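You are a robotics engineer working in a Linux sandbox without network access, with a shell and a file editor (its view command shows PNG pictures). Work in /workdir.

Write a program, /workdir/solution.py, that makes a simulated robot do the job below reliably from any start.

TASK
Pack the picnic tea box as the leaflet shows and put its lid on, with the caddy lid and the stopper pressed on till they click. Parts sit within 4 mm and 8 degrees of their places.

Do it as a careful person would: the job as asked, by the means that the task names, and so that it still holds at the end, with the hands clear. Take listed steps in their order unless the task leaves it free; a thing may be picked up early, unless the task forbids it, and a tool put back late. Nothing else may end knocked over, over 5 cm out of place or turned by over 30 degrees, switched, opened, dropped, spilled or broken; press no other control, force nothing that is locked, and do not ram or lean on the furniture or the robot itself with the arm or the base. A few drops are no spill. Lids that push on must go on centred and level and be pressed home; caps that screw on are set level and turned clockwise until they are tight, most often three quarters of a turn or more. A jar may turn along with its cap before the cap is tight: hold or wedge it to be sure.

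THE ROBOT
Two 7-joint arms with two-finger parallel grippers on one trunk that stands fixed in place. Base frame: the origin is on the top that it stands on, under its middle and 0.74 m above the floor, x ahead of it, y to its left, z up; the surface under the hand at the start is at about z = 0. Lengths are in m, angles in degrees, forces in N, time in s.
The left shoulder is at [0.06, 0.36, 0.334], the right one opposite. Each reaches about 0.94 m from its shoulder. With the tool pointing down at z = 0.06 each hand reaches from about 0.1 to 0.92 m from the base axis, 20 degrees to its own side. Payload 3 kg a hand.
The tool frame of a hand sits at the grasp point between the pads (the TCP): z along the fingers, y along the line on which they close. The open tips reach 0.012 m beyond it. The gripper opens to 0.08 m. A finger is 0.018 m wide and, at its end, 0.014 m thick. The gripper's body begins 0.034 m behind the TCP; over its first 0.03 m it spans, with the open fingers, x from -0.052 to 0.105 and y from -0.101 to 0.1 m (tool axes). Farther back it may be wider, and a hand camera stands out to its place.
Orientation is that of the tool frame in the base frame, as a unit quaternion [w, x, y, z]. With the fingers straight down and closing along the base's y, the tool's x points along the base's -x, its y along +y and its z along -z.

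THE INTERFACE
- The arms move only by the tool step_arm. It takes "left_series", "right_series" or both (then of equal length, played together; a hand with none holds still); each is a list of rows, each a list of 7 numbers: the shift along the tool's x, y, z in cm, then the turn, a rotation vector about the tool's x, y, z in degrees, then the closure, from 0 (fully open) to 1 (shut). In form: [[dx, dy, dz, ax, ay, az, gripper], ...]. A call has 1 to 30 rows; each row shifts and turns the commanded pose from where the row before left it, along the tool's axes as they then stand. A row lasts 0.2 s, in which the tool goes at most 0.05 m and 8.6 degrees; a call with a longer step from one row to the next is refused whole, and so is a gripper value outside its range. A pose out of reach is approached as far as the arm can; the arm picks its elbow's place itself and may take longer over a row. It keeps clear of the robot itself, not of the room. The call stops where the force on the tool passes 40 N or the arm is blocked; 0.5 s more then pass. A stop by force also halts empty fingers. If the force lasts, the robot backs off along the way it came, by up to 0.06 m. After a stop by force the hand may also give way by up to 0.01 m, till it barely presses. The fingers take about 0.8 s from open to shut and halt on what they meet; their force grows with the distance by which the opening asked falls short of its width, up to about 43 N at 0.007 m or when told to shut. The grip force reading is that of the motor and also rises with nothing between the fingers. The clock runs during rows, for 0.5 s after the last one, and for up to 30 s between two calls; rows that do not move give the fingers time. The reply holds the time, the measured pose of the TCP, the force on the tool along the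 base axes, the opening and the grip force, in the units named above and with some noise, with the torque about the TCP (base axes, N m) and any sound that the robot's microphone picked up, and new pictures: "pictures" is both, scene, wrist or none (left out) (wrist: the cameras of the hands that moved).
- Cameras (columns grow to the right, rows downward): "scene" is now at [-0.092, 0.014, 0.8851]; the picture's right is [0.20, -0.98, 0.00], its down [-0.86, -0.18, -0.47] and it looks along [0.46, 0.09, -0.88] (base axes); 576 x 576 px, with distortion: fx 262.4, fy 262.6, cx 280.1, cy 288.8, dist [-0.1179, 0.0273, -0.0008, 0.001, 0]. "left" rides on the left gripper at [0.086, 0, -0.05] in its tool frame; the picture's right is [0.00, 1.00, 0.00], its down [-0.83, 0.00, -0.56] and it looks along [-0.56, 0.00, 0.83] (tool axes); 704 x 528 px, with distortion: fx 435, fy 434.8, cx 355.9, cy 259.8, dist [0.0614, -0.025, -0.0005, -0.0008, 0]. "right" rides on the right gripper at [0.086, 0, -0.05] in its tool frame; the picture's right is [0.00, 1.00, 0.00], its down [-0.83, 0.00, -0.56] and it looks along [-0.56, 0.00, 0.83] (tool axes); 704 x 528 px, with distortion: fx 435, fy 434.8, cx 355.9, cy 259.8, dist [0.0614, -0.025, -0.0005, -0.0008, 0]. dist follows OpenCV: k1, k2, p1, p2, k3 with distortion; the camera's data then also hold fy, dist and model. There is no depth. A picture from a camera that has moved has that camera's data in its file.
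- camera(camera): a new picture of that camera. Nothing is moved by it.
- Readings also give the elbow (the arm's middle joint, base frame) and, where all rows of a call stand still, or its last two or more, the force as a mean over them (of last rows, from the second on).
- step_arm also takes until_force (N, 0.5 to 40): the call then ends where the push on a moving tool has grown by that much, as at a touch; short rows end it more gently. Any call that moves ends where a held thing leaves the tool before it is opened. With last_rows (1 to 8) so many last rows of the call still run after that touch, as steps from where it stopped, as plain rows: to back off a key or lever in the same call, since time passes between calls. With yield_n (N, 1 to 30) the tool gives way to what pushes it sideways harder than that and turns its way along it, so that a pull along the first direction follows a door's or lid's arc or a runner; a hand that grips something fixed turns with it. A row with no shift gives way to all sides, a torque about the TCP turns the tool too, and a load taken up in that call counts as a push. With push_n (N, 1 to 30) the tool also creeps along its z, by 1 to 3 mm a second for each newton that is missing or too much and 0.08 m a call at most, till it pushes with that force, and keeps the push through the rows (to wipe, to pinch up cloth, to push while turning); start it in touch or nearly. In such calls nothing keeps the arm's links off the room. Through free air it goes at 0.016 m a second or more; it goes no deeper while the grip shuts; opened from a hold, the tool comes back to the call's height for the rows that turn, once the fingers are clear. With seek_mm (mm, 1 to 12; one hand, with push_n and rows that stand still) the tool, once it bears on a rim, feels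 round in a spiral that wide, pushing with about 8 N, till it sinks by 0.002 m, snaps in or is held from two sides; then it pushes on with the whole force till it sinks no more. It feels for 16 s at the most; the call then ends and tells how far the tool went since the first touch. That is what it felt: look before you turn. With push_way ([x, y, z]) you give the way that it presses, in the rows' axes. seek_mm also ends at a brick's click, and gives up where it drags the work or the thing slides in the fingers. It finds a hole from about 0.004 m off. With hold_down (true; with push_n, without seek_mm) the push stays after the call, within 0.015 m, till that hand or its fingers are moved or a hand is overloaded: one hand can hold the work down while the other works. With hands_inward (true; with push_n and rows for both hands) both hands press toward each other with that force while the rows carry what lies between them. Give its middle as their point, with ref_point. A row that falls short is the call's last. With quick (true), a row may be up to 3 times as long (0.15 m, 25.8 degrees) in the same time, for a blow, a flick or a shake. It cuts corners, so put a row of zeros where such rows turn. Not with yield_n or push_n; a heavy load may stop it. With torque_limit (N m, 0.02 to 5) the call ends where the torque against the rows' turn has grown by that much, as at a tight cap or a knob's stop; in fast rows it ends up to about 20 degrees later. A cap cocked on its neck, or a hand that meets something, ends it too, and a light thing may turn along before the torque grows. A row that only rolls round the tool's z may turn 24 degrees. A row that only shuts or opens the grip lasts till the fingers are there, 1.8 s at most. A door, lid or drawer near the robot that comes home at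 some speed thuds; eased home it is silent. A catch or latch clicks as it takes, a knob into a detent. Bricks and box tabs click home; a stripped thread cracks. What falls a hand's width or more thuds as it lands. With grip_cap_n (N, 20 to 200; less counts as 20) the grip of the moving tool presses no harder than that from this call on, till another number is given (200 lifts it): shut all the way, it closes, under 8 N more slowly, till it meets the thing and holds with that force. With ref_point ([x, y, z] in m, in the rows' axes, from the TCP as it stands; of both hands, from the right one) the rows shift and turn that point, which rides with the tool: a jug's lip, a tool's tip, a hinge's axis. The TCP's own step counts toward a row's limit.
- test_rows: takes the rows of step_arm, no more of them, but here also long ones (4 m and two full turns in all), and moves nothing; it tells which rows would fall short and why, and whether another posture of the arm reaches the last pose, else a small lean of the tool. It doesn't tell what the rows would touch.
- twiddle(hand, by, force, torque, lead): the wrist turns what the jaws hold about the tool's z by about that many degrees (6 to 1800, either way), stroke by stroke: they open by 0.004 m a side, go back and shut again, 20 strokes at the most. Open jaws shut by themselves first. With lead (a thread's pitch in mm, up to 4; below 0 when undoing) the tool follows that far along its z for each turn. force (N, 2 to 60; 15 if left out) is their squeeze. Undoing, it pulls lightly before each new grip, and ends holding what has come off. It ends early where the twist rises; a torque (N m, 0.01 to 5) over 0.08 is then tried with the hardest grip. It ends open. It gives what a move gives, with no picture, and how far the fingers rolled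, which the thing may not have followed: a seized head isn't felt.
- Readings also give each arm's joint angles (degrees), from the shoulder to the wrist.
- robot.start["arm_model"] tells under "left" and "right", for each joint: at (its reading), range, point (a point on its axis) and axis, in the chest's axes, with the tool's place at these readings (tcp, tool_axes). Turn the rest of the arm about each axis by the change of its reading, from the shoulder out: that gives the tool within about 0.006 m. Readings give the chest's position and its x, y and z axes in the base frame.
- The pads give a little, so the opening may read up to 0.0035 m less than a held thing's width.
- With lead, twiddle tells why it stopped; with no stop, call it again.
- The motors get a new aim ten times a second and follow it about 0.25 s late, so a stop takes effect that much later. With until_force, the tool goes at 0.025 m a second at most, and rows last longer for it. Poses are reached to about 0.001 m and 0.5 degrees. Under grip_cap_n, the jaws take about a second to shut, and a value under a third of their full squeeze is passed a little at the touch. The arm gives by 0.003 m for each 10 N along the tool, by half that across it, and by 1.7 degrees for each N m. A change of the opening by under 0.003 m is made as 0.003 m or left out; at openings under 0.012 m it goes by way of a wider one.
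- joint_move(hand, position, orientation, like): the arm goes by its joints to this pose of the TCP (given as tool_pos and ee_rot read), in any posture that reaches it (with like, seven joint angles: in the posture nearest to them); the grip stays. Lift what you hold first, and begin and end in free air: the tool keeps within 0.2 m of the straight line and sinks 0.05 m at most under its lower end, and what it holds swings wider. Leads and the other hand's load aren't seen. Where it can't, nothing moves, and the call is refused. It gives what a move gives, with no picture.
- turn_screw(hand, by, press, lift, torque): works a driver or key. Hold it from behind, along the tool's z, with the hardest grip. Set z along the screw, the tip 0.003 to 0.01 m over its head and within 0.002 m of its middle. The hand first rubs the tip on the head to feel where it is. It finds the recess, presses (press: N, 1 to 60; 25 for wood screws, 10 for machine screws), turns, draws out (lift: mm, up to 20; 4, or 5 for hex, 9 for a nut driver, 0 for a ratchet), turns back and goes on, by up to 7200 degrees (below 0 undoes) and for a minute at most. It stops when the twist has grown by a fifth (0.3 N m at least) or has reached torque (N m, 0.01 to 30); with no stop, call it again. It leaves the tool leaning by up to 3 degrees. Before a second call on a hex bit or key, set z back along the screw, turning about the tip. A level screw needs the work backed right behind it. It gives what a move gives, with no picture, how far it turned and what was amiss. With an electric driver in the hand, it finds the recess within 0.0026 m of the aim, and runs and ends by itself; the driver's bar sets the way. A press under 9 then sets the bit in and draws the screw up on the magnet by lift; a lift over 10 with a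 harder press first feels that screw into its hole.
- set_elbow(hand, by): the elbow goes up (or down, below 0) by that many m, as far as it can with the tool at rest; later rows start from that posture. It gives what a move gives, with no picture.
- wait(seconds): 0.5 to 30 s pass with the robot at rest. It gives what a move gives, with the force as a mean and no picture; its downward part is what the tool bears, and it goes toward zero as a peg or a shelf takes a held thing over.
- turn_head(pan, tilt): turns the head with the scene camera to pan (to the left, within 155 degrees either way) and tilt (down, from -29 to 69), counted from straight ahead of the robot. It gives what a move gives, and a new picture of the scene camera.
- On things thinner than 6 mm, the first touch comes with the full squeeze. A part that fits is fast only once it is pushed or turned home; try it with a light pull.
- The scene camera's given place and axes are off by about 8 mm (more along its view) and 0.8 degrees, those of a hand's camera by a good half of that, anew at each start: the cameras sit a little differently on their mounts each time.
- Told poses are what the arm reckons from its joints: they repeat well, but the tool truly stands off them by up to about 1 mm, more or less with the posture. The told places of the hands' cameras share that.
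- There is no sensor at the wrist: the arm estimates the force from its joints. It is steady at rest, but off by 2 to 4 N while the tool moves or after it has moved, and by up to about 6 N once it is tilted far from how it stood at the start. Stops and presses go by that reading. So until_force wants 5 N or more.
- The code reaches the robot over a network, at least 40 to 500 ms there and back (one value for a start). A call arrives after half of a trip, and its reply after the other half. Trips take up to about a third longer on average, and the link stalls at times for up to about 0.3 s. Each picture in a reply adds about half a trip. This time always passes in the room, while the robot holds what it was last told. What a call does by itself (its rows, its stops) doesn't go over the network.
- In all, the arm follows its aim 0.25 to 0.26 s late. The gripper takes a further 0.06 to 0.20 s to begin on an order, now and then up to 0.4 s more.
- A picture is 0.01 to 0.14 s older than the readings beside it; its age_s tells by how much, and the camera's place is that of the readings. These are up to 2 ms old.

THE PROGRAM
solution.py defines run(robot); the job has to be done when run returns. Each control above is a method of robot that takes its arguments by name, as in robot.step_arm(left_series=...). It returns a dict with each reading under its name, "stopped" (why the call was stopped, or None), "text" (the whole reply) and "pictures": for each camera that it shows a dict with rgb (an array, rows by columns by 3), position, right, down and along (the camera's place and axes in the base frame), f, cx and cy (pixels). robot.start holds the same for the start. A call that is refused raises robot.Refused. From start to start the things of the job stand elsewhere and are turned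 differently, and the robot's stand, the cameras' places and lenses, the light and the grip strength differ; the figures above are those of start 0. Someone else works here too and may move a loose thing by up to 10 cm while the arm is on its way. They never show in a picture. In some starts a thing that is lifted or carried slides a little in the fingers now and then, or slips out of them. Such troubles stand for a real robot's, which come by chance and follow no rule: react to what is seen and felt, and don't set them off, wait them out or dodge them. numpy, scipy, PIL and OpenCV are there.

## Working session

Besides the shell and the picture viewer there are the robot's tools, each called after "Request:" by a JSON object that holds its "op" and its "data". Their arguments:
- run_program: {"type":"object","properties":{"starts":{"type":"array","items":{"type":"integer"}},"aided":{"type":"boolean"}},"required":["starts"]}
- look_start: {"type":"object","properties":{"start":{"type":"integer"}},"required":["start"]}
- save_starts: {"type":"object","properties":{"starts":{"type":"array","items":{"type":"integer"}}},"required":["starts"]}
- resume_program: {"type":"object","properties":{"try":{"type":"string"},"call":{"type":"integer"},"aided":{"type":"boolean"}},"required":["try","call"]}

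Start 0 reads:
time: 0.0
left_tool_pos: [0.5361, 0.4175, 0.2813]
left_ee_rot: [0.0, 0.0, 1.0, 0.0]
left_ft_force: [0.0, 0.0, 0.0]
left_wrist_torque: [0.0, 0.0, 0.0]
left_grip_width: 0.0799
left_grasp_force: 0.0
left_joint angles: [-6.8, -8.0, -0.1, 135.8, 0.0, 52.2, -6.9]
left_elbow: [0.097, 0.365, 0.6579]
right_tool_pos: [0.5337, -0.1032, 0.2834]
right_ee_rot: [0.0, 0.0, 1.0, 0.0]
right_ft_force: [0.0, 0.0, 0.0]
right_wrist_torque: [0.0, 0.0, 0.0]
right_grip_width: 0.0799
right_grasp_force: 0.0
right_joint angles: [59.9, 1.8, -31.5, 124.2, 1.2, 54.3, 27.6]
right_elbow: [0.1369, -0.3121, 0.648]
chest position: [-0.0001, -0.0, 0.3339]
chest axes: [[1.0, -0.0004, 0.0], [0.0004, 1.0, 0.0], [0.0, 0.0, 1.0]]
head pan, tilt: [11.6, 61.9]
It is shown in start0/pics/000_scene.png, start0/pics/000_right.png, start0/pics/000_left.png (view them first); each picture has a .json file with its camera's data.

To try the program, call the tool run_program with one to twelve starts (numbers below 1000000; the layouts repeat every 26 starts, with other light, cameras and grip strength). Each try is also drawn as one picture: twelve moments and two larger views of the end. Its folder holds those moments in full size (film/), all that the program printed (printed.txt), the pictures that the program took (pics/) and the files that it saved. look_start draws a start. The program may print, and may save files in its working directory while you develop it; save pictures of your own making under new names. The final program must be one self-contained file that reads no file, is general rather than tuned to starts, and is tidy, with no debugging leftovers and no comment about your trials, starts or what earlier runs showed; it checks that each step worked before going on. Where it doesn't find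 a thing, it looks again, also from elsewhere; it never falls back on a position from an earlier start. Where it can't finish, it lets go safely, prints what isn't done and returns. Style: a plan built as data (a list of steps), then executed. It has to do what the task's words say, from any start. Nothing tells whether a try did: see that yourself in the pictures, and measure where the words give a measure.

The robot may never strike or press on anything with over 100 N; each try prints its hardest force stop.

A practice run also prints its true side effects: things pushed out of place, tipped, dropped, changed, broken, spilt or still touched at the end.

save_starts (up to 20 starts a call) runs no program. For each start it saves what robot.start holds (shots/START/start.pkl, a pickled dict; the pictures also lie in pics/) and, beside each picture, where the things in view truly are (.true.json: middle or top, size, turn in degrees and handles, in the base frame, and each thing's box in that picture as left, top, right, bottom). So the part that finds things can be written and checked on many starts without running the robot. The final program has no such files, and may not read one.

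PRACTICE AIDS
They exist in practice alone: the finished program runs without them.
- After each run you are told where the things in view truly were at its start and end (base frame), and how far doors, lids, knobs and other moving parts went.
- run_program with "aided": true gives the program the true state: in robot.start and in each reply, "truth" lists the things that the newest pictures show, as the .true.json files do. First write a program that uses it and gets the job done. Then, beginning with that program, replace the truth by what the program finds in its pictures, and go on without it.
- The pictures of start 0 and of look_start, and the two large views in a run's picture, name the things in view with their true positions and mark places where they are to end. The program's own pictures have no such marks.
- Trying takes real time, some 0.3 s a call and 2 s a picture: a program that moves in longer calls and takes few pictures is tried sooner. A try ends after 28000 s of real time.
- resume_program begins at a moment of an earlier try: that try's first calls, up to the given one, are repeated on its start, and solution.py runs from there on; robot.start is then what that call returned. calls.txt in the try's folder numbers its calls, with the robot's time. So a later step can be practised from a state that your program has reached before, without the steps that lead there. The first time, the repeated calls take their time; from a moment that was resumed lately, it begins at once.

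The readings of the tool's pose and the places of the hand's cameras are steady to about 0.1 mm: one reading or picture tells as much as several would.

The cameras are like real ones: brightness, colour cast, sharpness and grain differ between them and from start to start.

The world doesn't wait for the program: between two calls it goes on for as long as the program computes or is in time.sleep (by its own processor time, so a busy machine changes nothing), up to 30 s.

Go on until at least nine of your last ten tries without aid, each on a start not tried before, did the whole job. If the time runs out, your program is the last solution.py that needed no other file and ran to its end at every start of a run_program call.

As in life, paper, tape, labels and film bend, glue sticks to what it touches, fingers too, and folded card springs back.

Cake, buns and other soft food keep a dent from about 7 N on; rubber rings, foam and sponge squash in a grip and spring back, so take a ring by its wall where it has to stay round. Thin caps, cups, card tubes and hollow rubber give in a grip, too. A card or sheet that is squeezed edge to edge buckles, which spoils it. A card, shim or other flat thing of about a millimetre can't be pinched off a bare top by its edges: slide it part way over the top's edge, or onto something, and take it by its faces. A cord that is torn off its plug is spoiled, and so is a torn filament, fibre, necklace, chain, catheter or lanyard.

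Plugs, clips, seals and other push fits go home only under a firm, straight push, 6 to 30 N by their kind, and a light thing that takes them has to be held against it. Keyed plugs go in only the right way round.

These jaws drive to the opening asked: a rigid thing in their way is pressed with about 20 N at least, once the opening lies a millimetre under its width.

```bash
cd /workdir; ls -laR . | head -50; cat start0/pics/*.json; nproc; free -g; python3 -c "import cv2, scipy, numpy; print(cv2.__version__, scipy.__version__, numpy.__version__)"; pip list 2>/dev/null
```

```text
.:
total 16
drwxr-xr-x  4 agent agent 4096 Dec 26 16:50 .
drwxr-xr-x 22 root  root  4096 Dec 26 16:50 ..
drwxr-xr-x  2 agent agent 4096 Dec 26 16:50 pics
drwxr-xr-x  3 agent agent 4096 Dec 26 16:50 start0

./pics:
total 8
drwxr-xr-x 2 agent agent 4096 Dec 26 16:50 .
drwxr-xr-x 4 agent agent 4096 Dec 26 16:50 ..

./start0:
total 12
drwxr-xr-x 3 agent agent 4096 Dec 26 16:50 .
drwxr-xr-x 4 agent agent 4096 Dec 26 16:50 ..
drwxr-xr-x 2 agent agent 4096 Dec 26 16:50 pics

./start0/pics:
total 1552
drwxr-xr-x 2 agent agent   4096 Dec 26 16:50 .
drwxr-xr-x 3 agent agent   4096 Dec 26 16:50 ..
-rw-r--r-- 1 agent agent    271 Jan  1  1970 000_left.json
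-rw-r--r-- 1 agent agent 489587 Jan  1  1970 000_left.png
-rw-r--r-- 1 agent agent    276 Jan  1  1970 000_right.json
-rw-r--r-- 1 agent agent 546330 Jan  1  1970 000_right.png
-rw-r--r-- 1 agent agent    275 Jan  1  1970 000_scene.json
-rw-r--r-- 1 agent agent 527573 Jan  1  1970 000_scene.png
{"position": [0.4493, 0.4171, 0.3315], "right": [-0.001, 1.0, -0.0], "down": [0.8267, 0.0008, 0.5626], "along": [0.5626, 0.0005, -0.8267], "f": 435.0, "cx": 355.9, "cy": 259.8, "fy": 434.8, "dist": [0.0614, -0.025, -0.0005, -0.0008, 0], "model": "radial", "age_s": 0.055}{"position": [0.4478, -0.1025, 0.3334], "right": [-0.0005, 1.0, -0.0002], "down": [0.8267, 0.0006, 0.5626], "along": [0.5626, 0.0001, -0.8267], "f": 435.0, "cx": 355.9, "cy": 259.8, "fy": 434.8, "dist": [0.0614, -0.025, -0.0005, -0.0008, 0], "model": "radial", "age_s": 0.028}{"position": [-0.092, 0.014, 0.8851], "right": [0.2009, -0.9796, 0.0], "down": [-0.8639, -0.1772, -0.4714], "along": [0.4618, 0.0947, -0.8819], "f": 262.4, "cx": 280.1, "cy": 288.8, "fy": 262.6, "dist": [-0.1179, 0.0273, -0.0008, 0.001, 0], "model": "radial", "age_s": 0.043}2
               total        used        free      shared  buff/cache   available
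Mem:               3           0           3           0           0           3
Swap:              0           0           0
4.12.0 1.16.1 2.3.5
```

View /workdir/start0/pics/000_scene.png

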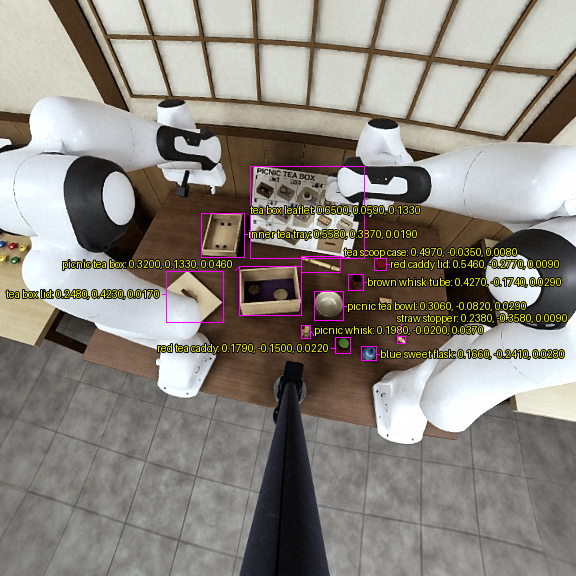

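View /workdir/start0/pics/000_right.png

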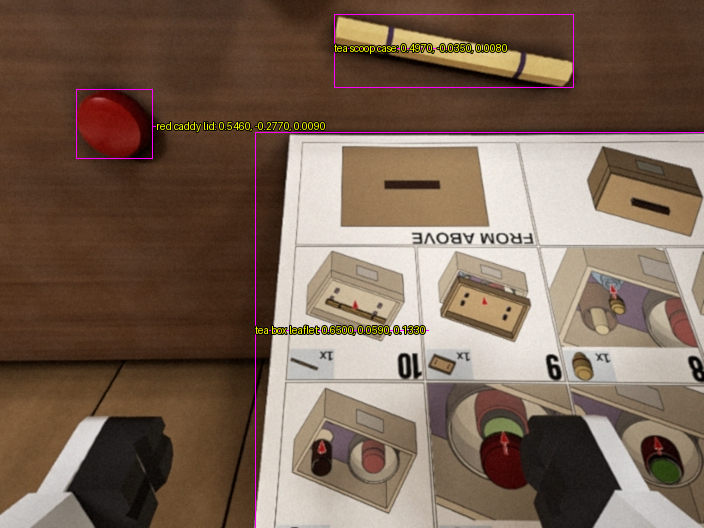

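View /workdir/start0/pics/000_left.png

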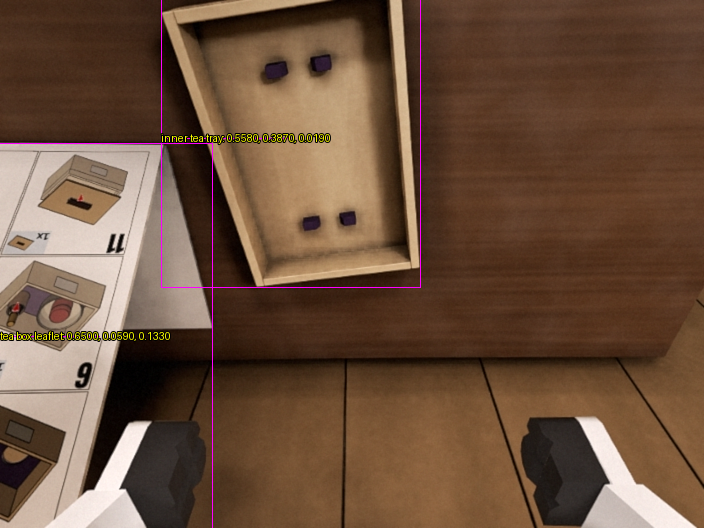

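Request:
{"op": "save_starts", "data": {"starts": [0,1,2,3,4,5,6,7,8,9,10,11,12,13,14,15,16,17,18,19]}}

```text
shots/0: start.pkl, pics/000_scene.true.json, pics/000_right.true.json, pics/000_left.true.json
shots/1: start.pkl, pics/000_scene.true.json, pics/000_right.true.json, pics/000_left.true.json
shots/2: start.pkl, pics/000_scene.true.json, pics/000_right.true.json, pics/000_left.true.json
shots/3: start.pkl, pics/000_scene.true.json, pics/000_right.true.json, pics/000_left.true.json
shots/4: start.pkl, pics/000_scene.true.json, pics/000_right.true.json, pics/000_left.true.json
shots/5: start.pkl, pics/000_scene.true.json, pics/000_right.true.json, pics/000_left.true.json
shots/6: start.pkl, pics/000_scene.true.json, pics/000_right.true.json, pics/000_left.true.json
shots/7: start.pkl, pics/000_scene.true.json, pics/000_right.true.json, pics/000_left.true.json
shots/8: start.pkl, pics/000_scene.true.json, pics/000_right.true.json, pics/000_left.true.json
shots/9: start.pkl, pics/000_scene.true.json, pics/000_right.true.json, pics/000_left.true.json
shots/10: start.pkl, pics/000_scene.true.json, pics/000_right.true.json, pics/000_left.true.json
shots/11: start.pkl, pics/000_scene.true.json, pics/000_right.true.json, pics/000_left.true.json
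shots/12: start.pkl, pics/000_scene.true.json, pics/000_right.true.json, pics/000_left.true.json
shots/13: start.pkl, pics/000_scene.true.json, pics/000_right.true.json, pics/000_left.true.json
shots/14: start.pkl, pics/000_scene.true.json, pics/000_right.true.json, pics/000_left.true.json
shots/15: start.pkl, pics/000_scene.true.json, pics/000_right.true.json, pics/000_left.true.json
shots/16: start.pkl, pics/000_scene.true.json, pics/000_right.true.json, pics/000_left.true.json
shots/17: start.pkl, pics/000_scene.true.json, pics/000_right.true.json, pics/000_left.true.json
shots/18: start.pkl, pics/000_scene.true.json, pics/000_right.true.json, pics/000_left.true.json
shots/19: start.pkl, pics/000_scene.true.json, pics/000_right.true.json, pics/000_left.true.json
```

```bash
cd /workdir; ls -R shots | head -30; cat shots/0/pics/*scene*.true.json
```

```text
shots:
0
1
10
11
12
13
14
15
16
17
18
19
2
3
4
5
6
7
8
9

shots/0:
pics
start.pkl

shots/0/pics:
000_left.json
000_left.png
000_left.true.json
{"time_s": 0.0, "things": [{"name": "picnic tea box", "centre": [0.32, 0.133, 0.046], "size": [0.205, 0.14, 0.092], "yaw": 106.0, "tilt": 0, "foot_top_z": [0.0, 0.092], "box": [239, 266, 301, 315]}, {"name": "picnic tea bowl", "centre": [0.306, -0.082, 0.029], "size": [0.102, 0.099, 0.058], "yaw": 32.0, "tilt": 0, "foot_top_z": [0.0, 0.058], "box": [314, 291, 343, 320]}, {"name": "red tea caddy", "centre": [0.179, -0.15, 0.022], "size": [0.046, 0.046, 0.043], "yaw": 147.0, "tilt": 0, "foot_top_z": [0.0, 0.043], "box": [335, 337, 350, 353]}, {"name": "brown whisk tube", "centre": [0.427, -0.174, 0.029], "size": [0.041, 0.041, 0.058], "yaw": 147.0, "tilt": 0, "foot_top_z": [0.0, 0.058], "box": [348, 274, 363, 290]}, {"name": "picnic whisk", "centre": [0.198, -0.02, 0.037], "size":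 [0.031, 0.031, 0.074], "yaw": 169.0, "tilt": 0, "foot_top_z": [0.0, 0.074], "box": [301, 325, 310, 338]}, {"name": "blue sweet flask", "centre": [0.166, -0.241, 0.028], "size": [0.042, 0.042, 0.056], "yaw": -4.0, "tilt": 0, "foot_top_z": [0.0, 0.056], "box": [361, 346, 376, 360]}, {"name": "inner tea tray", "centre": [0.558, 0.387, 0.019], "size": [0.205, 0.14, 0.038], "yaw": 8.0, "tilt": 0, "foot_top_z": [0.0, 0.038], "box": [201, 213, 244, 257]}, {"name": "tea scoop case", "centre": [0.497, -0.035, 0.008], "size": [0.16, 0.015, 0.015], "yaw": 80.0, "tilt": 0, "foot_top_z": [0.0, 0.015], "box": [301, 256, 340, 272]}, {"name": "tea box lid", "centre": [0.248, 0.423, 0.017], "size": [0.205, 0.14, 0.034], "yaw": 60.0, "tilt": 0, "foot_top_z": [0.0, 0.034], "box": [166, 271, 223, 322]}, {"name": "red caddy lid", "centre": [0.546, -0.277, 0.009], "size": [0.047, 0.047, 0.019], "yaw": -68.0, "tilt": 0, "foot_top_z": [0.0, 0.019], "box": [374, 258, 386, 270]}, {"name": "straw stopper", "centre": [0.238, -0.358, 0.009], "size": [0.017, 0.017, 0.029], "yaw": -152.0, "tilt": 90, "foot_top_z": [0.0, 0.017], "box": [397, 336, 405, 343]}, {"name": "tea box leaflet", "centre": [0.65, 0.059, 0.133], "size": [0.42, 0.193, 0.265], "yaw": -90.0, "tilt": 0, "foot_top_z": [0.0, 0.265], "box": [250, 166, 364, 258]}]}
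```

Request:
{"op": "save_starts", "data": {"starts": [20,21,22,23,24,25]}}

```text
shots/20: start.pkl, pics/000_scene.true.json, pics/000_right.true.json, pics/000_left.true.json
shots/21: start.pkl, pics/000_scene.true.json, pics/000_right.true.json, pics/000_left.true.json
shots/22: start.pkl, pics/000_scene.true.json, pics/000_right.true.json, pics/000_left.true.json
shots/23: start.pkl, pics/000_scene.true.json, pics/000_right.true.json, pics/000_left.true.json
shots/24: start.pkl, pics/000_scene.true.json, pics/000_right.true.json, pics/000_left.true.json
shots/25: start.pkl, pics/000_scene.true.json, pics/000_right.true.json, pics/000_left.true.json
```

```bash
cd /workdir; python3 -c "
import pickle
s=pickle.load(open('shots/0/start.pkl','rb'))
for k,v in s.items():
    if k=='pictures':
        for c,p in v.items(): print(c,{a:(b if a!='rgb' else b.shape) for a,b in p.items()})
    else: print(k,v)
import json
for i in range(20):
    t=json.load(open(f'shots/{i}/pics/000_scene.true.json'))
    print(i)
    for th in t['things']: print('   ',th['name'],th['centre'],th['size'],th['yaw'],th['tilt'])
" | head -150
```

```text
stopped None
text time: 0.0
left_tool_pos: [0.5361, 0.4175, 0.2813]
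left_ee_rot: [0.0, 0.0, 1.0, 0.0]
left_ft_force: [0.0, 0.0, 0.0]
left_wrist_torque: [0.0, 0.0, 0.0]
left_grip_width: 0.0799
left_grasp_force: 0.0
left_joint angles: [-6.8, -8.0, -0.1, 135.8, 0.0, 52.2, -6.9]
left_elbow: [0.097, 0.365, 0.6579]
right_tool_pos: [0.5337, -0.1032, 0.2834]
right_ee_rot: [0.0, 0.0, 1.0, 0.0]
right_ft_force: [0.0, 0.0, 0.0]
right_wrist_torque: [0.0, 0.0, 0.0]
right_grip_width: 0.0799
right_grasp_force: 0.0
right_joint angles: [59.9, 1.8, -31.5, 124.2, 1.2, 54.3, 27.6]
right_elbow: [0.1369, -0.3121, 0.648]
chest position: [-0.0001, -0.0, 0.3339]
chest axes: [[1.0, -0.0004, 0.0], [0.0004, 1.0, 0.0], [0.0, 0.0, 1.0]]
head pan, tilt: [11.6, 61.9]
time 0.0
left_tool_pos [0.5361, 0.4175, 0.2813]
left_ee_rot [0.0, 0.0, 1.0, 0.0]
left_ft_force [0.0, 0.0, 0.0]
left_wrist_torque [0.0, 0.0, 0.0]
left_grip_width 0.0799
left_grasp_force 0.0
left_joint angles [-6.8, -8.0, -0.1, 135.8, 0.0, 52.2, -6.9]
left_elbow [0.097, 0.365, 0.6579]
right_tool_pos [0.5337, -0.1032, 0.2834]
right_ee_rot [0.0, 0.0, 1.0, 0.0]
right_ft_force [0.0, 0.0, 0.0]
right_wrist_torque [0.0, 0.0, 0.0]
right_grip_width 0.0799
right_grasp_force 0.0
right_joint angles [59.9, 1.8, -31.5, 124.2, 1.2, 54.3, 27.6]
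right_elbow [0.1369, -0.3121, 0.648]
chest position [-0.0001, -0.0, 0.3339]
chest axes [[1.0, -0.0004, 0.0], [0.0004, 1.0, 0.0], [0.0, 0.0, 1.0]]
head pan, tilt [11.6, 61.9]
scene {'position': array([-0.092 ,  0.014 ,  0.8851]), 'right': array([ 0.2009, -0.9796,  0.    ]), 'down': array([-0.8639, -0.1772, -0.4714]), 'along': array([ 0.4618,  0.0947, -0.8819]), 'f': 262.4, 'cx': 280.1, 'cy': 288.8, 'fy': 262.6, 'dist': array([-0.1179,  0.0273, -0.0008,  0.001 ,  0.    ]), 'model': 'radial', 'age_s': 0.043, 'rgb': (576, 576, 3)}
right {'position': array([ 0.4478, -0.1025,  0.3334]), 'right': array([-5.e-04,  1.e+00, -2.e-04]), 'down': array([8.267e-01, 6.000e-04, 5.626e-01]), 'along': array([ 5.626e-01,  1.000e-04, -8.267e-01]), 'f': 435.0, 'cx': 355.9, 'cy': 259.8, 'fy': 434.8, 'dist': array([ 0.0614, -0.025 , -0.0005, -0.0008,  0.    ]), 'model': 'radial', 'age_s': 0.028, 'rgb': (528, 704, 3)}
left {'position': array([0.4493, 0.4171, 0.3315]), 'right': array([-0.001,  1.   , -0.   ]), 'down': array([8.267e-01, 8.000e-04, 5.626e-01]), 'along': array([ 5.626e-01,  5.000e-04, -8.267e-01]), 'f': 435.0, 'cx': 355.9, 'cy': 259.8, 'fy': 434.8, 'dist': array([ 0.0614, -0.025 , -0.0005, -0.0008,  0.    ]), 'model': 'radial', 'age_s': 0.055, 'rgb': (528, 704, 3)}
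arm_model {'left': {'at': [-6.84, -8.02, -0.08, 135.82, 0.0, 52.22, -6.87], 'range': [[-164.0, 164.0], [-99.0, 99.0], [-164.0, 164.0], [6.0, 174.0], [-164.0, 164.0], [-33.0, 179.0], [-209.0, 119.0]], 'point': [[0.06, 0.36, 0.0], [0.06, 0.36, 0.0], [0.0162, 0.3547, 0.3129], [0.0973, 0.3646, 0.3245], [0.4487, 0.4072, 0.1543], [0.4487, 0.4072, 0.1543], [0.5361, 0.4178, 0.0473]], 'axis': [[0.0, 0.0, -1.0], [-0.1192, 0.9929, 0.0], [0.1386, 0.0166, -0.9902], [-0.1205, 0.9927, -0.0002], [-0.7845, -0.0951, 0.6129], [-0.1206, 0.9927, -0.0002], [0.0002, 0.0002, 1.0]], 'slides': [False, False, False, False, False, False, False], 'tcp': [0.536, 0.4178, -0.0527], 'tool_axes': [[-1.0, -0.001, 0.0002], [-0.001, 1.0, -0.0002], [-0.0002, -0.0002, -1.0]]}, 'right': {'at': [59.85, 1.81, -31.54, 124.16, 1.17, 54.32, 27.65], 'range': [[-164.0, 164.0], [-99.0, 99.0], [-164.0, 164.0], [6.0, 174.0], [-164.0, 164.0], [-33.0, 179.0], [-209.0, 119.0]], 'point': [[0.06, -0.36, 0.0], [0.06, -0.36, 0.0], [0.065, -0.3514, 0.3159], [0.1376, -0.3123, 0.3137], [0.4557, -0.1438, 0.1566], [0.4557, -0.1438, 0.1566], [0.5337, -0.1029, 0.0495]], 'axis': [[0.0, 0.0, 1.0], [-0.8648, 0.5022, 0.0], [0.0159, 0.0273, 0.9995], [-0.4744, 0.8802, -0.0165], [0.7194, 0.3768, -0.5835], [-0.464, 0.8859, 0.0], [-0.0003, -0.0001, -1.0]], 'slides': [False, False, False, False, False, False, False], 'tcp': [0.5336, -0.103, -0.0505], 'tool_axes': [[-1.0, 0.0001, 0.0003], [0.0001, 1.0, -0.0001], [-0.0003, -0.0001, -1.0]]}}
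0
    picnic tea box [0.32, 0.133, 0.046] [0.205, 0.14, 0.092] 106.0 0
    picnic tea bowl [0.306, -0.082, 0.029] [0.102, 0.099, 0.058] 32.0 0
    red tea caddy [0.179, -0.15, 0.022] [0.046, 0.046, 0.043] 147.0 0
    brown whisk tube [0.427, -0.174, 0.029] [0.041, 0.041, 0.058] 147.0 0
    picnic whisk [0.198, -0.02, 0.037] [0.031, 0.031, 0.074] 169.0 0
    blue sweet flask [0.166, -0.241, 0.028] [0.042, 0.042, 0.056] -4.0 0
    inner tea tray [0.558, 0.387, 0.019] [0.205, 0.14, 0.038] 8.0 0
    tea scoop case [0.497, -0.035, 0.008] [0.16, 0.015, 0.015] 80.0 0
    tea box lid [0.248, 0.423, 0.017] [0.205, 0.14, 0.034] 60.0 0
    red caddy lid [0.546, -0.277, 0.009] [0.047, 0.047, 0.019] -68.0 0
    straw stopper [0.238, -0.358, 0.009] [0.017, 0.017, 0.029] -152.0 90
    tea box leaflet [0.65, 0.059, 0.133] [0.42, 0.193, 0.265] -90.0 0
1
    picnic tea box [0.365, -0.058, 0.046] [0.205, 0.14, 0.092] -95.0 0
    picnic tea bowl [0.197, -0.183, 0.029] [0.102, 0.099, 0.058] -77.0 0
    red tea caddy [0.29, -0.611, 0.022] [0.046, 0.046, 0.043] 149.0 0
    brown whisk tube [0.344, -0.345, 0.029] [0.041, 0.041, 0.058] 96.0 0
    picnic whisk [0.485, -0.031, 0.037] [0.031, 0.031, 0.074] 177.0 0
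    blue sweet flask [0.34, -0.266, 0.028] [0.042, 0.042, 0.056] 137.0 0
    inner tea tray [0.417, 0.194, 0.019] [0.205, 0.14, 0.038] 35.0 0
    tea scoop case [0.513, -0.441, 0.008] [0.16, 0.015, 0.015] -77.0 0
    tea box lid [0.13, 0.177, 0.017] [0.205, 0.14, 0.034] 24.0 0
    red caddy lid [0.356, -0.431, 0.009] [0.047, 0.047, 0.019] -2.0 0
    straw stopper [0.526, -0.227, 0.009] [0.017, 0.017, 0.029] -41.0 90
    tea box leaflet [0.678, -0.177, 0.133] [0.42, 0.193, 0.265] -92.0 0
2
    picnic tea box [0.349, 0.092, 0.046] [0.205, 0.14, 0.092] -89.0 0
    picnic tea bowl [0.08, 0.14, 0.029] [0.102, 0.099, 0.058] 176.0 0
    red tea caddy [0.474, -0.209, 0.022] [0.046, 0.046, 0.043] 102.0 0
    brown whisk tube [0.219, 0.151, 0.029] [0.041, 0.041, 0.058] 123.0 0
    picnic whisk [0.525, -0.124, 0.037] [0.031, 0.031, 0.074] 94.0 0
    blue sweet flask [0.225, -0.061, 0.028] [0.042, 0.042, 0.056] 171.0 0
    inner tea tray [0.595, 0.483, 0.019] [0.205, 0.14, 0.038] 26.0 0
    tea scoop case [0.386, -0.119, 0.008] [0.16, 0.015, 0.015] 108.0 0
    tea box lid [0.261, 0.388, 0.017] [0.205, 0.14, 0.034] -8.0 0
    red caddy lid [0.336, -0.318, 0.009] [0.047, 0.047, 0.019] 10.0 0
    straw stopper [0.496, 0.086, 0.009] [0.017, 0.017, 0.029] -156.0 90
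    tea box leaflet [0.638, 0.122, 0.133] [0.42, 0.193, 0.265] -91.0 0
3
    picnic tea box [0.228, -0.071, 0.046] [0.205, 0.14, 0.092] 171.0 0
    picnic tea bowl [0.42, -0.262, 0.029] [0.102, 0.099, 0.058] -66.0 0
    red tea caddy [0.481, -0.547, 0.022] [0.046, 0.046, 0.043] 57.0 0
    brown whisk tube [0.23, -0.282, 0.029] [0.041, 0.041, 0.058] 53.0 0
    picnic whisk [0.497, -0.049, 0.037] [0.031, 0.031, 0.074] 173.0 0
    blue sweet flask [0.232, -0.187, 0.028] [0.042, 0.042, 0.056] 82.0 0
    inner tea tray [0.531, 0.171, 0.019] [0.205, 0.14, 0.038] 173.0 0
    tea scoop case [0.256, -0.44, 0.008] [0.16, 0.015, 0.015] 179.0 0
    tea box lid [0.182, 0.207, 0.017] [0.205, 0.14, 0.034] -170.0 0
    straw stopper [0.504, -0.144, 0.009] [0.017, 0.017, 0.029] -46.0 90
    tea box leaflet [0.659, -0.161, 0.133] [0.42, 0.193, 0.265] -89.0 0
4
    picnic tea box [0.447, 0.101, 0.046] [0.205, 0.14, 0.092] 65.0 0
    picnic tea bowl [0.221, -0.055, 0.029] [0.102, 0.099, 0.058] -19.0 0
    red tea caddy [0.275, 0.118, 0.022] [0.046, 0.046, 0.043] 117.0 0
    brown whisk tube [0.092, -0.138, 0.029] [0.041, 0.041, 0.058] -15.0 0
    picnic whisk [0.269, -0.361, 0.037] [0.031, 0.031, 0.074] 154.0 0
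    blue sweet flask [0.202, -0.249, 0.028] [0.042, 0.042, 0.056] 174.0 0
    inner tea tray [0.555, 0.438, 0.019] [0.205, 0.14, 0.038] 81.0 0
    tea scoop case [0.449, -0.166, 0.008] [0.16, 0.015, 0.015] 93.0 0
    tea box lid [0.256, 0.367, 0.017] [0.205, 0.14, 0.034] -170.0 0
    red caddy lid [0.309, -0.202, 0.009] [0.047, 0.047, 0.019] 17.0 0
    straw stopper [0.324, -0.058, 0.009] [0.017, 0.017, 0.029] 4.0 90
    tea box leaflet [0.689, 0.05, 0.133] [0.42, 0.193, 0.265] -90.0 0
5
    picnic tea box [0.327, -0.163, 0.046] [0.205, 0.14, 0.092] -1.0 0
    picnic tea bowl [0.266, -0.325, 0.029] [0.102, 0.099, 0.058] 67.0 0
    red tea caddy [0.48, -0.365, 0.022] [0.046, 0.046, 0.043] -16.0 0
    brown whisk tube [0.505, -0.201, 0.029] [0.041, 0.041, 0.058] 152.0 0
    blue sweet flask [0.396, -0.381, 0.028] [0.042, 0.042, 0.056] -61.0 0
    inner tea tray [0.486, 0.05, 0.019] [0.205, 0.14, 0.038] -104.0 0
    tea scoop case [0.482, -0.496, 0.008] [0.16, 0.015, 0.015] 100.0 0
    tea box lid [0.208, 0.084, 0.017] [0.205, 0.14, 0.034] 75.0 0
    red caddy lid [0.279, -0.637, 0.009] [0.047, 0.047, 0.019] -127.0 0
    straw stopper [0.39, -0.664, 0.009] [0.017, 0.017, 0.029] -159.0 90
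    tea box leaflet [0.669, -0.301, 0.133] [0.42, 0.193, 0.265] -90.0 0
6
    picnic tea box [0.426, 0.109, 0.046] [0.205, 0.14, 0.092] -74.0 0
    picnic tea bowl [0.311, -0.096, 0.029] [0.102, 0.099, 0.058] 11.0 0
    red tea caddy [0.334, -0.387, 0.022] [0.046, 0.046, 0.043] -88.0 0
    brown whisk tube [0.417, -0.209, 0.029] [0.041, 0.041, 0.058] -110.0 0
    picnic whisk [0.327, -0.215, 0.037] [0.031, 0.031, 0.074] 110.0 0
    blue sweet flask [0.271, 0.022, 0.028] [0.042, 0.042, 0.056] 40.0 0
    inner tea tray [0.446, 0.381, 0.019] [0.205, 0.14, 0.038] -109.0 0
    tea scoop case [0.482, -0.077, 0.008] [0.16, 0.015, 0.015] -177.0 0
    tea box lid [0.237, 0.319, 0.017] [0.205, 0.14, 0.034] -86.0 0
    red caddy lid [0.166, -0.094, 0.009] [0.047, 0.047, 0.019] 38.0 0
    straw stopper [0.457, -0.295, 0.009] [0.017, 0.017, 0.029] 8.0 90
    tea box leaflet [0.689, 0.05, 0.133] [0.42, 0.193, 0.265] -90.0 0
7
    picnic tea box [0.381, -0.231, 0.046] [0.205, 0.14, 0.092] 14.0 0
    picnic tea bowl [0.293, -0.428, 0.029] [0.102, 0.099, 0.058] 1.0 0
    red tea caddy [0.542, -0.517, 0.022] [0.046, 0.046, 0.043] -112.0 0
    brown whisk tube [0.168, -0.221, 0.029] [0.041, 0.041, 0.058] -148.0 0
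    picnic whisk [0.492, -0.426, 0.037] [0.031, 0.031, 0.074] -84.0 0
    blue sweet flask [0.428, -0.473, 0.028] [0.042, 0.042, 0.056] 56.0 0
    inner tea tray [0.384, 0.141, 0.019] [0.205, 0.14, 0.038] 95.0 0
    tea scoop case [0.227, -0.705, 0.008] [0.16, 0.015, 0.015] -23.0 0
    tea box lid [0.186, 0.029, 0.017] [0.205, 0.14, 0.034] 70.0 0
    tea box leaflet [0.669, -0.236, 0.133] [0.42, 0.193, 0.265] -92.0 0
8
    picnic tea box [0.283, 0.209, 0.046] [0.205, 0.14, 0.092] 101.0 0
    picnic tea bowl [0.351, -0.054, 0.029] [0.102, 0.099, 0.058] 108.0 0
    red tea caddy [0.23, -0.303, 0.022] [0.046, 0.046, 0.043] -132.0 0
    brown whisk tube [0.489, 0.034, 0.029] [0.041, 0.041, 0.058] -76.0 0Exception ignored on flushing sys.stdout:
BrokenPipeError: [Errno 32] Broken pipe
```

```bash
cd /workdir; mkdir -p tmp; python3 -c "
import cv2,numpy as np
ims=[]
for i in range(6):
    im=cv2.imread(f'shots/{i}/pics/000_scene.png')
    ims.append(im)
cv2.imwrite('tmp/a.png',np.vstack([np.hstack(ims[:3]),np.hstack(ims[3:])]))
im=cv2.imread('shots/0/pics/000_scene.png')[140:400,140:440]
cv2.imwrite('tmp/b.png',cv2.resize(im,None,fx=4,fy=4,interpolation=cv2.INTER_CUBIC))
"
```

```text
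(no output)
```

View /workdir/tmp/a.png

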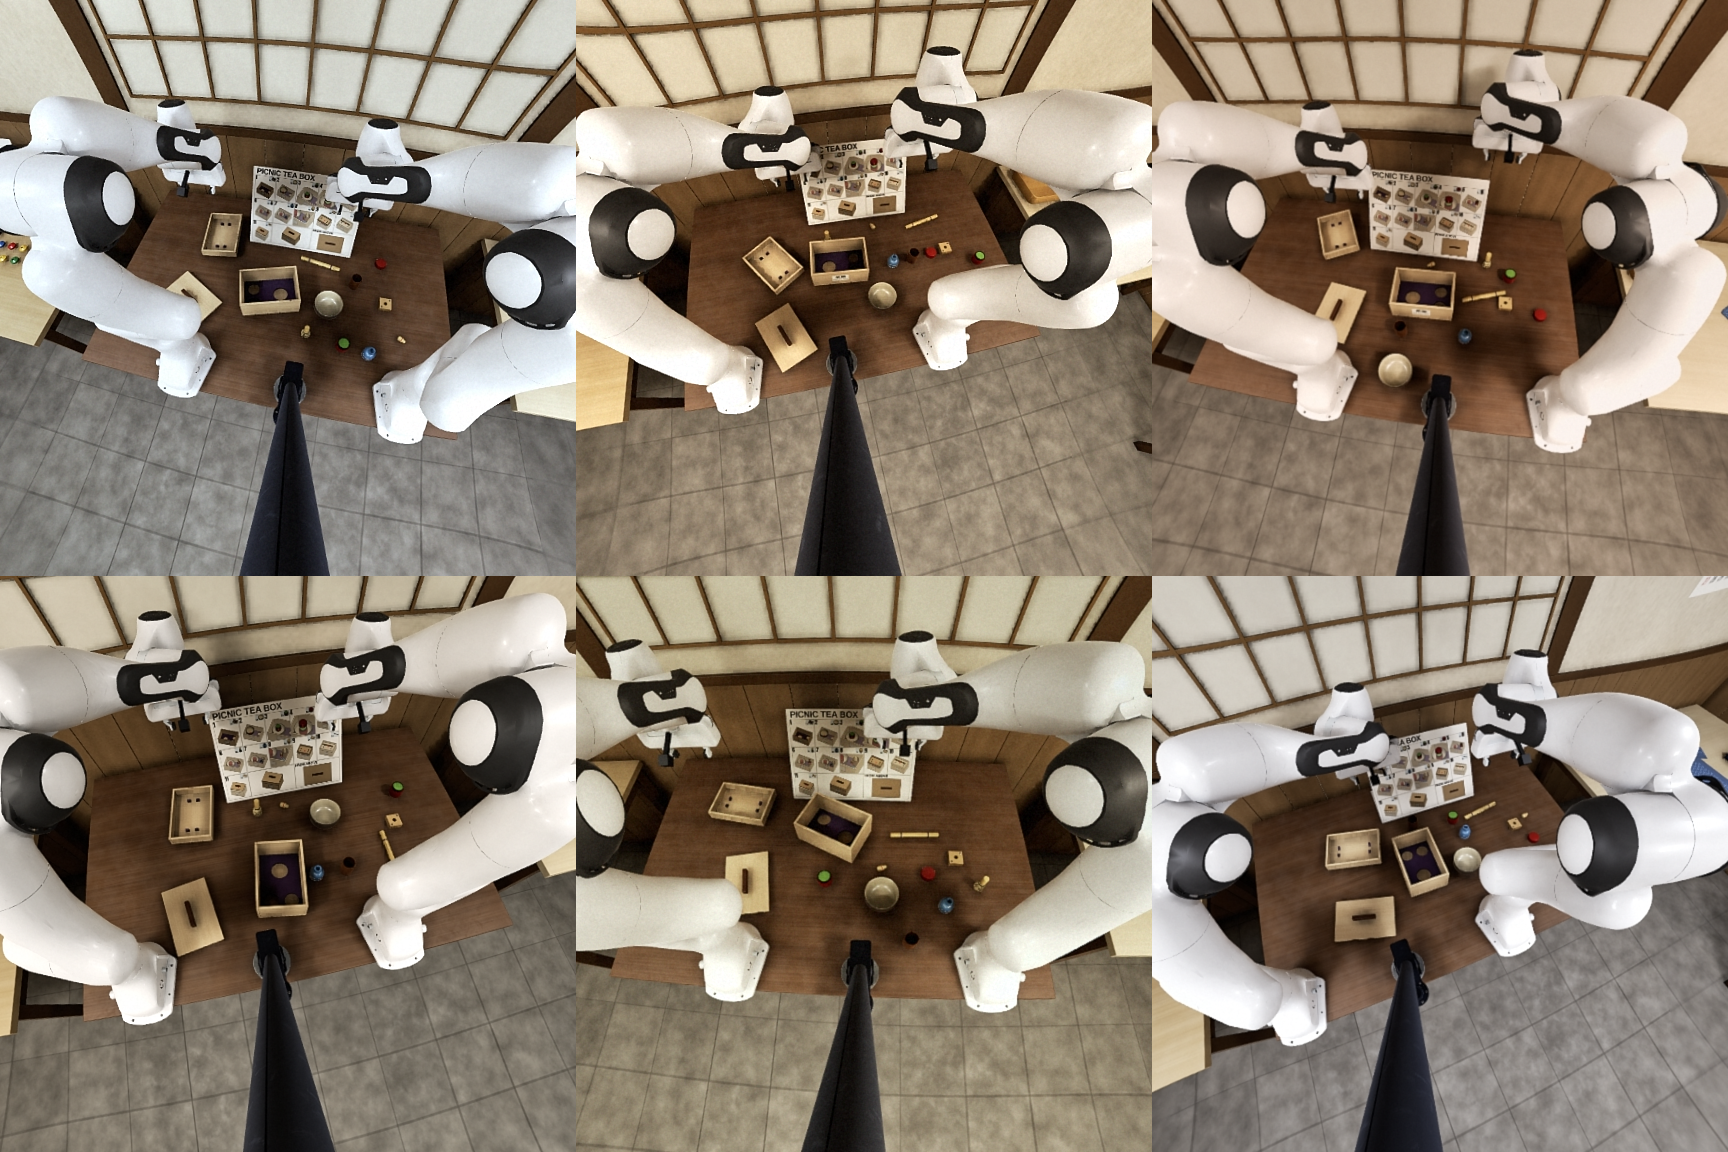

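View /workdir/tmp/b.png

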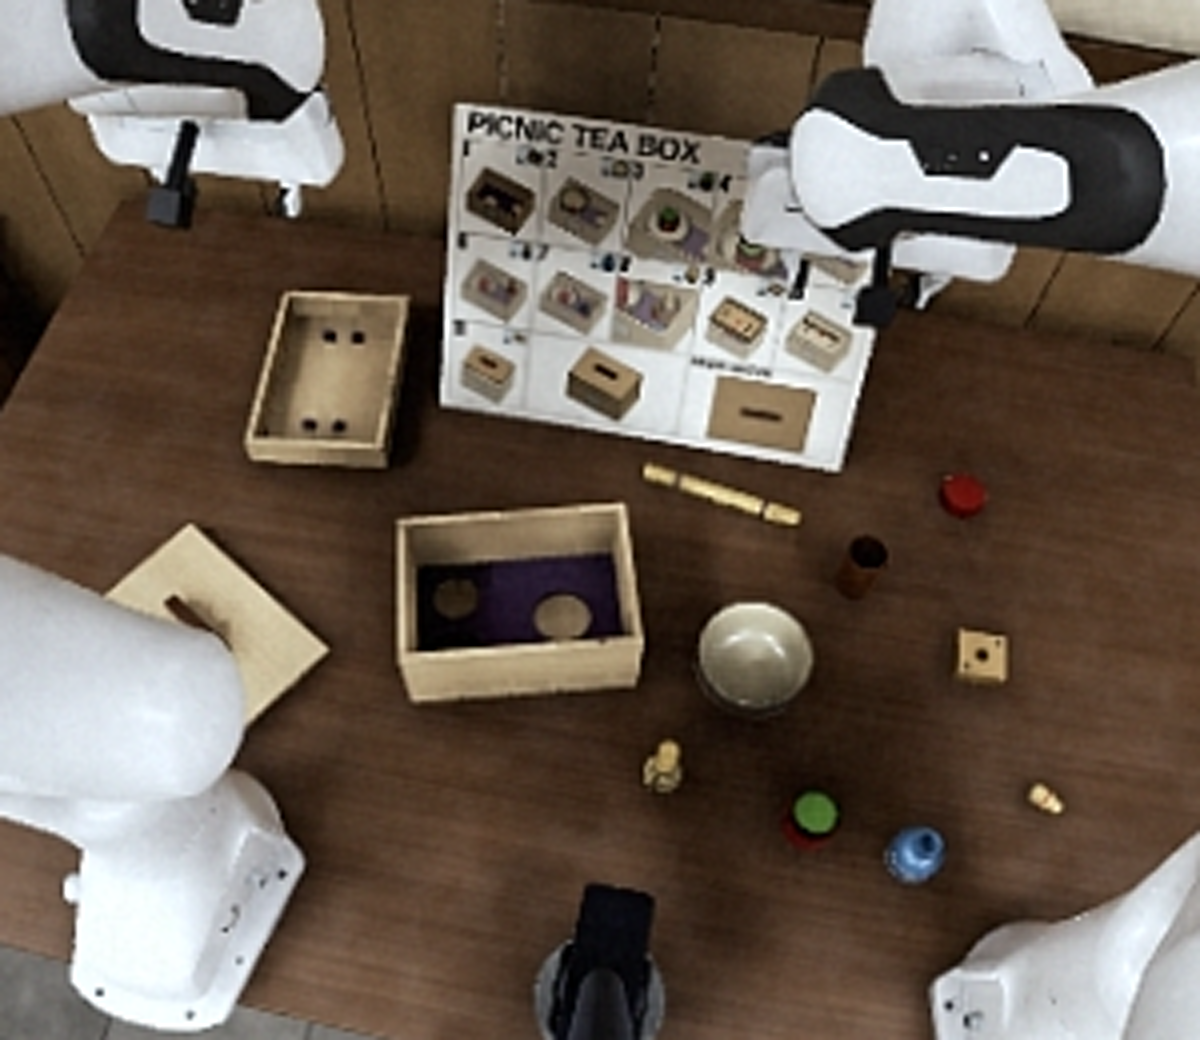

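```bash
cd /workdir; cat > lib0.py <<'EOF'
import numpy as np, cv2, json
from scipy.spatial.transform import Rotation as Rot

def quat_R(q): return Rot.from_quat([q[1],q[2],q[3],q[0]]).as_matrix()
def R_quat(R):
    x,y,z,w=Rot.from_matrix(R).as_quat(); return [float(w),float(x),float(y),float(z)]
DOWN=np.diag([-1.,1.,-1.])
def Rz(d): return Rot.from_euler('z',d,degrees=True).as_matrix()
def Ry(d): return Rot.from_euler('y',d,degrees=True).as_matrix()
def Rx(d): return Rot.from_euler('x',d,degrees=True).as_matrix()
def down(yaw=0,pitch=0): return Rz(yaw)@Ry(-pitch)@DOWN

class Arm:
    def __init__(s,robot,hand):
        s.r=robot; s.h=hand; s.g=0.0
        s.sync(robot.start)
        s.g=max(0,1-robot.start[hand+'_grip_width']/0.08)
    def sync(s,rep):
        s.p=np.array(rep[s.h+'_tool_pos']); s.R=quat_R(rep[s.h+'_ee_rot']); s.rep=rep
    def rows(s,p,R,g,step=0.04,turn=8):
        p=np.array(p,float)
        rv=Rot.from_matrix(s.R.T@R).as_rotvec()
        n=max(1,int(np.ceil(max(np.linalg.norm(p-s.p)/step,np.degrees(np.linalg.norm(rv))/turn))))
        out=[];Rk=s.R
        for k in range(n):
            d=Rk.T@(p-s.p)/n
            out.append([*(d*100),*np.degrees(rv/n),g]); Rk=Rk@Rot.from_rotvec(rv/n).as_matrix()
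        return [[float(v) for v in r] for r in out]
    def go(s,p,R=None,g=None,step=0.04,**kw):
        R=s.R if R is None else R
        if g is not None: s.g=g
        rows=s.rows(p,R,s.g,step)
        while rows:
            rep=s.r.step_arm(**{s.h+'_series':rows[:30]},**kw); rows=rows[30:]
        s.sync(rep)
        print(s.h,'go',np.round(p,4),'->',s.p,rep['stopped'],rep[s.h+'_ft_force'],rep[s.h+'_grip_width'],rep['time'])
        return rep
    def cam_at(s,c,R):
        return np.array(c)-R@np.array([0.086,0,-0.05])
EOF
cat > ex1.py <<'EOF'
def run(robot):
    L=Arm(robot,'left'); A=Arm(robot,'right')
    print(robot.start.keys()); print(robot.start.get('truth'))
    n=np.array([-0.81,0,0.585]); up=np.array([0.585,0,0.81]); c=np.array([0.65,0.059,0.133])
    R=down(0,20)
    A.go([0.42,-0.1,0.34],R)
    rep=A.go(A.cam_at(c+0.32*n,R),R,pictures='wrist')
    print(rep['text'])
    for u,v in [(0.07,0.1),(0.07,-0.1),(-0.03,-0.1),(-0.03,0.1)]:
        A.go(A.cam_at(c+0.19*n+u*up+np.array([0,v,0]),R),R,pictures='wrist')
    A.go([0.42,-0.1,0.34],down())
    rep=robot.turn_head(pan=0,tilt=60)
    print(rep['text'])
    print(robot.test_rows(right_series=[[0,0,10,0,0,0,0],[0,-90,0,0,0,0,0]]))
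EOF
cat lib0.py ex1.py > solution.py
```

```text
(no output)
```

Request:
{"op": "run_program", "data": {"starts": [0], "aided": true}}

```text
start 0: the program ran to its end; ended at 18 s after 9 calls; force stops 0; side effects: none; picture: runs/003_start0/film.png
truly, at the start (base frame, m): picnic tea box middle [0.32, 0.133, 0.046], turned 106.0 degrees; picnic tea bowl middle [0.306, -0.082, 0.029], turned 32.0 degrees; red tea caddy middle [0.179, -0.15, 0.022], turned 147.0 degrees; brown whisk tube middle [0.427, -0.174, 0.029], turned 147.0 degrees; picnic whisk middle [0.198, -0.02, 0.037], turned 169.0 degrees; blue sweet flask middle [0.166, -0.241, 0.028], turned -4.0 degrees; inner tea tray middle [0.558, 0.387, 0.019], turned 8.0 degrees; tea scoop case middle [0.497, -0.035, 0.008], turned 80.0 degrees; tea box lid middle [0.248, 0.423, 0.017], turned 60.0 degrees; red caddy lid middle [0.546, -0.277, 0.009], turned -68.0 degrees; straw stopper middle [0.238, -0.358, 0.009], turned -152.0 degrees; tea box leaflet middle [0.65, 0.059, 0.133], turned -90.0 degrees
truly, at the end (base frame, m): picnic tea box middle [0.32, 0.133, 0.046], turned 106.0 degrees; picnic tea bowl middle [0.306, -0.082, 0.029], turned 32.0 degrees; red tea caddy middle [0.179, -0.15, 0.022], turned 147.0 degrees; brown whisk tube middle [0.427, -0.174, 0.029], turned 147.0 degrees; picnic whisk middle [0.198, -0.02, 0.037], turned 169.0 degrees; blue sweet flask middle [0.166, -0.241, 0.028], turned -4.0 degrees; inner tea tray middle [0.558, 0.387, 0.019], turned 8.0 degrees; tea scoop case middle [0.497, -0.035, 0.008], turned 80.0 degrees; tea box lid middle [0.248, 0.423, 0.017], turned 60.0 degrees; red caddy lid middle [0.546, -0.277, 0.009], turned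 -68.0 degrees; straw stopper middle [0.238, -0.358, 0.009], turned -152.0 degrees; tea box leaflet middle [0.65, 0.059, 0.133], turned -90.0 degrees

left_ft_force: [-1.9, -0.9, -0.7]
left_wrist_torque: [0.03, -0.26, -0.13]
left_grip_width: 0.0799
left_grasp_force: 0.0
left_joint angles: [-6.8, -8.0, -0.1, 135.8, 0.0, 52.2, -6.9]
left_elbow: [0.0969, 0.3651, 0.658]
right_tool_pos: [0.4198, -0.1001, 0.3391]
right_ee_rot: [0.001, 0.002, 1.0, 0.001]
right_ft_force: [-0.8, 0.9, -1.7]
right_wrist_torque: [0.09, 0.05, -0.36]
right_grip_width: 0.0799
right_grasp_force: 0.0
right_joint angles: [52.8, -19.0, -15.9, 137.2, -5.8, 61.1, 40.8]
right_elbow: [0.061, -0.3958, 0.6589]
chest position: [-0.0001, -0.0, 0.3339]
chest axes: [[1.0, 0.0, 0.0], [0.0, 1.0, 0.0], [0.0, 0.0, 1.0]]
head pan, tilt: [0.0, 60.1]
{'stopped': None, 'text': 'every row is in reach', 'every row is in reach': '', 'truth': [{'name': 'picnic tea box', 'centre': [0.32, 0.133, 0.046], 'size': [0.205, 0.14, 0.092], 'yaw': 106.0, 'tilt': 0, 'foot_top_z': [0.0, 0.092]}, {'name': 'picnic tea bowl', 'centre': [0.306, -0.082, 0.029], 'size': [0.102, 0.099, 0.058], 'yaw': 32.0, 'tilt': 0, 'foot_top_z': [0.0, 0.058]}, {'name': 'red tea caddy', 'centre': [0.179, -0.15, 0.022], 'size': [0.046, 0.046, 0.043], 'yaw': 147.0, 'tilt': 0, 'foot_top_z': [0.0, 0.043]}, {'name': 'brown whisk tube', 'centre': [0.427, -0.174, 0.029], 'size': [0.041, 0.041, 0.058], 'yaw': 147.0, 'tilt': 0, 'foot_top_z': [0.0, 0.058]}, {'name': 'picnic whisk', 'centre': [0.198, -0.02, 0.037], 'size': [0.031, 0.031, 0.074], 'yaw': 169.0, 'tilt': 0, 'foot_top_z': [0.0, 0.074]}, {'name': 'blue sweet flask', 'centre': [0.166, -0.241, 0.028], 'size': [0.042, 0.042, 0.056], 'yaw': -4.0, 'tilt': 0, 'foot_top_z': [0.0, 0.056]}, {'name': 'inner tea tray', 'centre':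 [0.558, 0.387, 0.019], 'size': [0.205, 0.14, 0.038], 'yaw': 8.0, 'tilt': 0, 'foot_top_z': [0.0, 0.038]}, {'name': 'tea scoop case', 'centre': [0.497, -0.035, 0.008], 'size': [0.16, 0.015, 0.015], 'yaw': 80.0, 'tilt': 0, 'foot_top_z': [0.0, 0.015]}, {'name': 'tea box lid', 'centre': [0.248, 0.423, 0.017], 'size': [0.205, 0.14, 0.034], 'yaw': 60.0, 'tilt': 0, 'foot_top_z': [0.0, 0.034]}, {'name': 'red caddy lid', 'centre': [0.546, -0.277, 0.009], 'size': [0.047, 0.047, 0.019], 'yaw': -68.0, 'tilt': 0, 'foot_top_z': [0.0, 0.019]}, {'name': 'straw stopper', 'centre': [0.238, -0.358, 0.009], 'size': [0.017, 0.017, 0.029], 'yaw': -152.0, 'tilt': 90, 'foot_top_z': [0.0, 0.017]}, {'name': 'tea box leaflet', 'centre': [0.65, 0.059, 0.133], 'size': [0.42, 0.193, 0.265], 'yaw': -90.0, 'tilt': 0, 'foot_top_z': [0.0, 0.265]}], 'pictures': {}}
```

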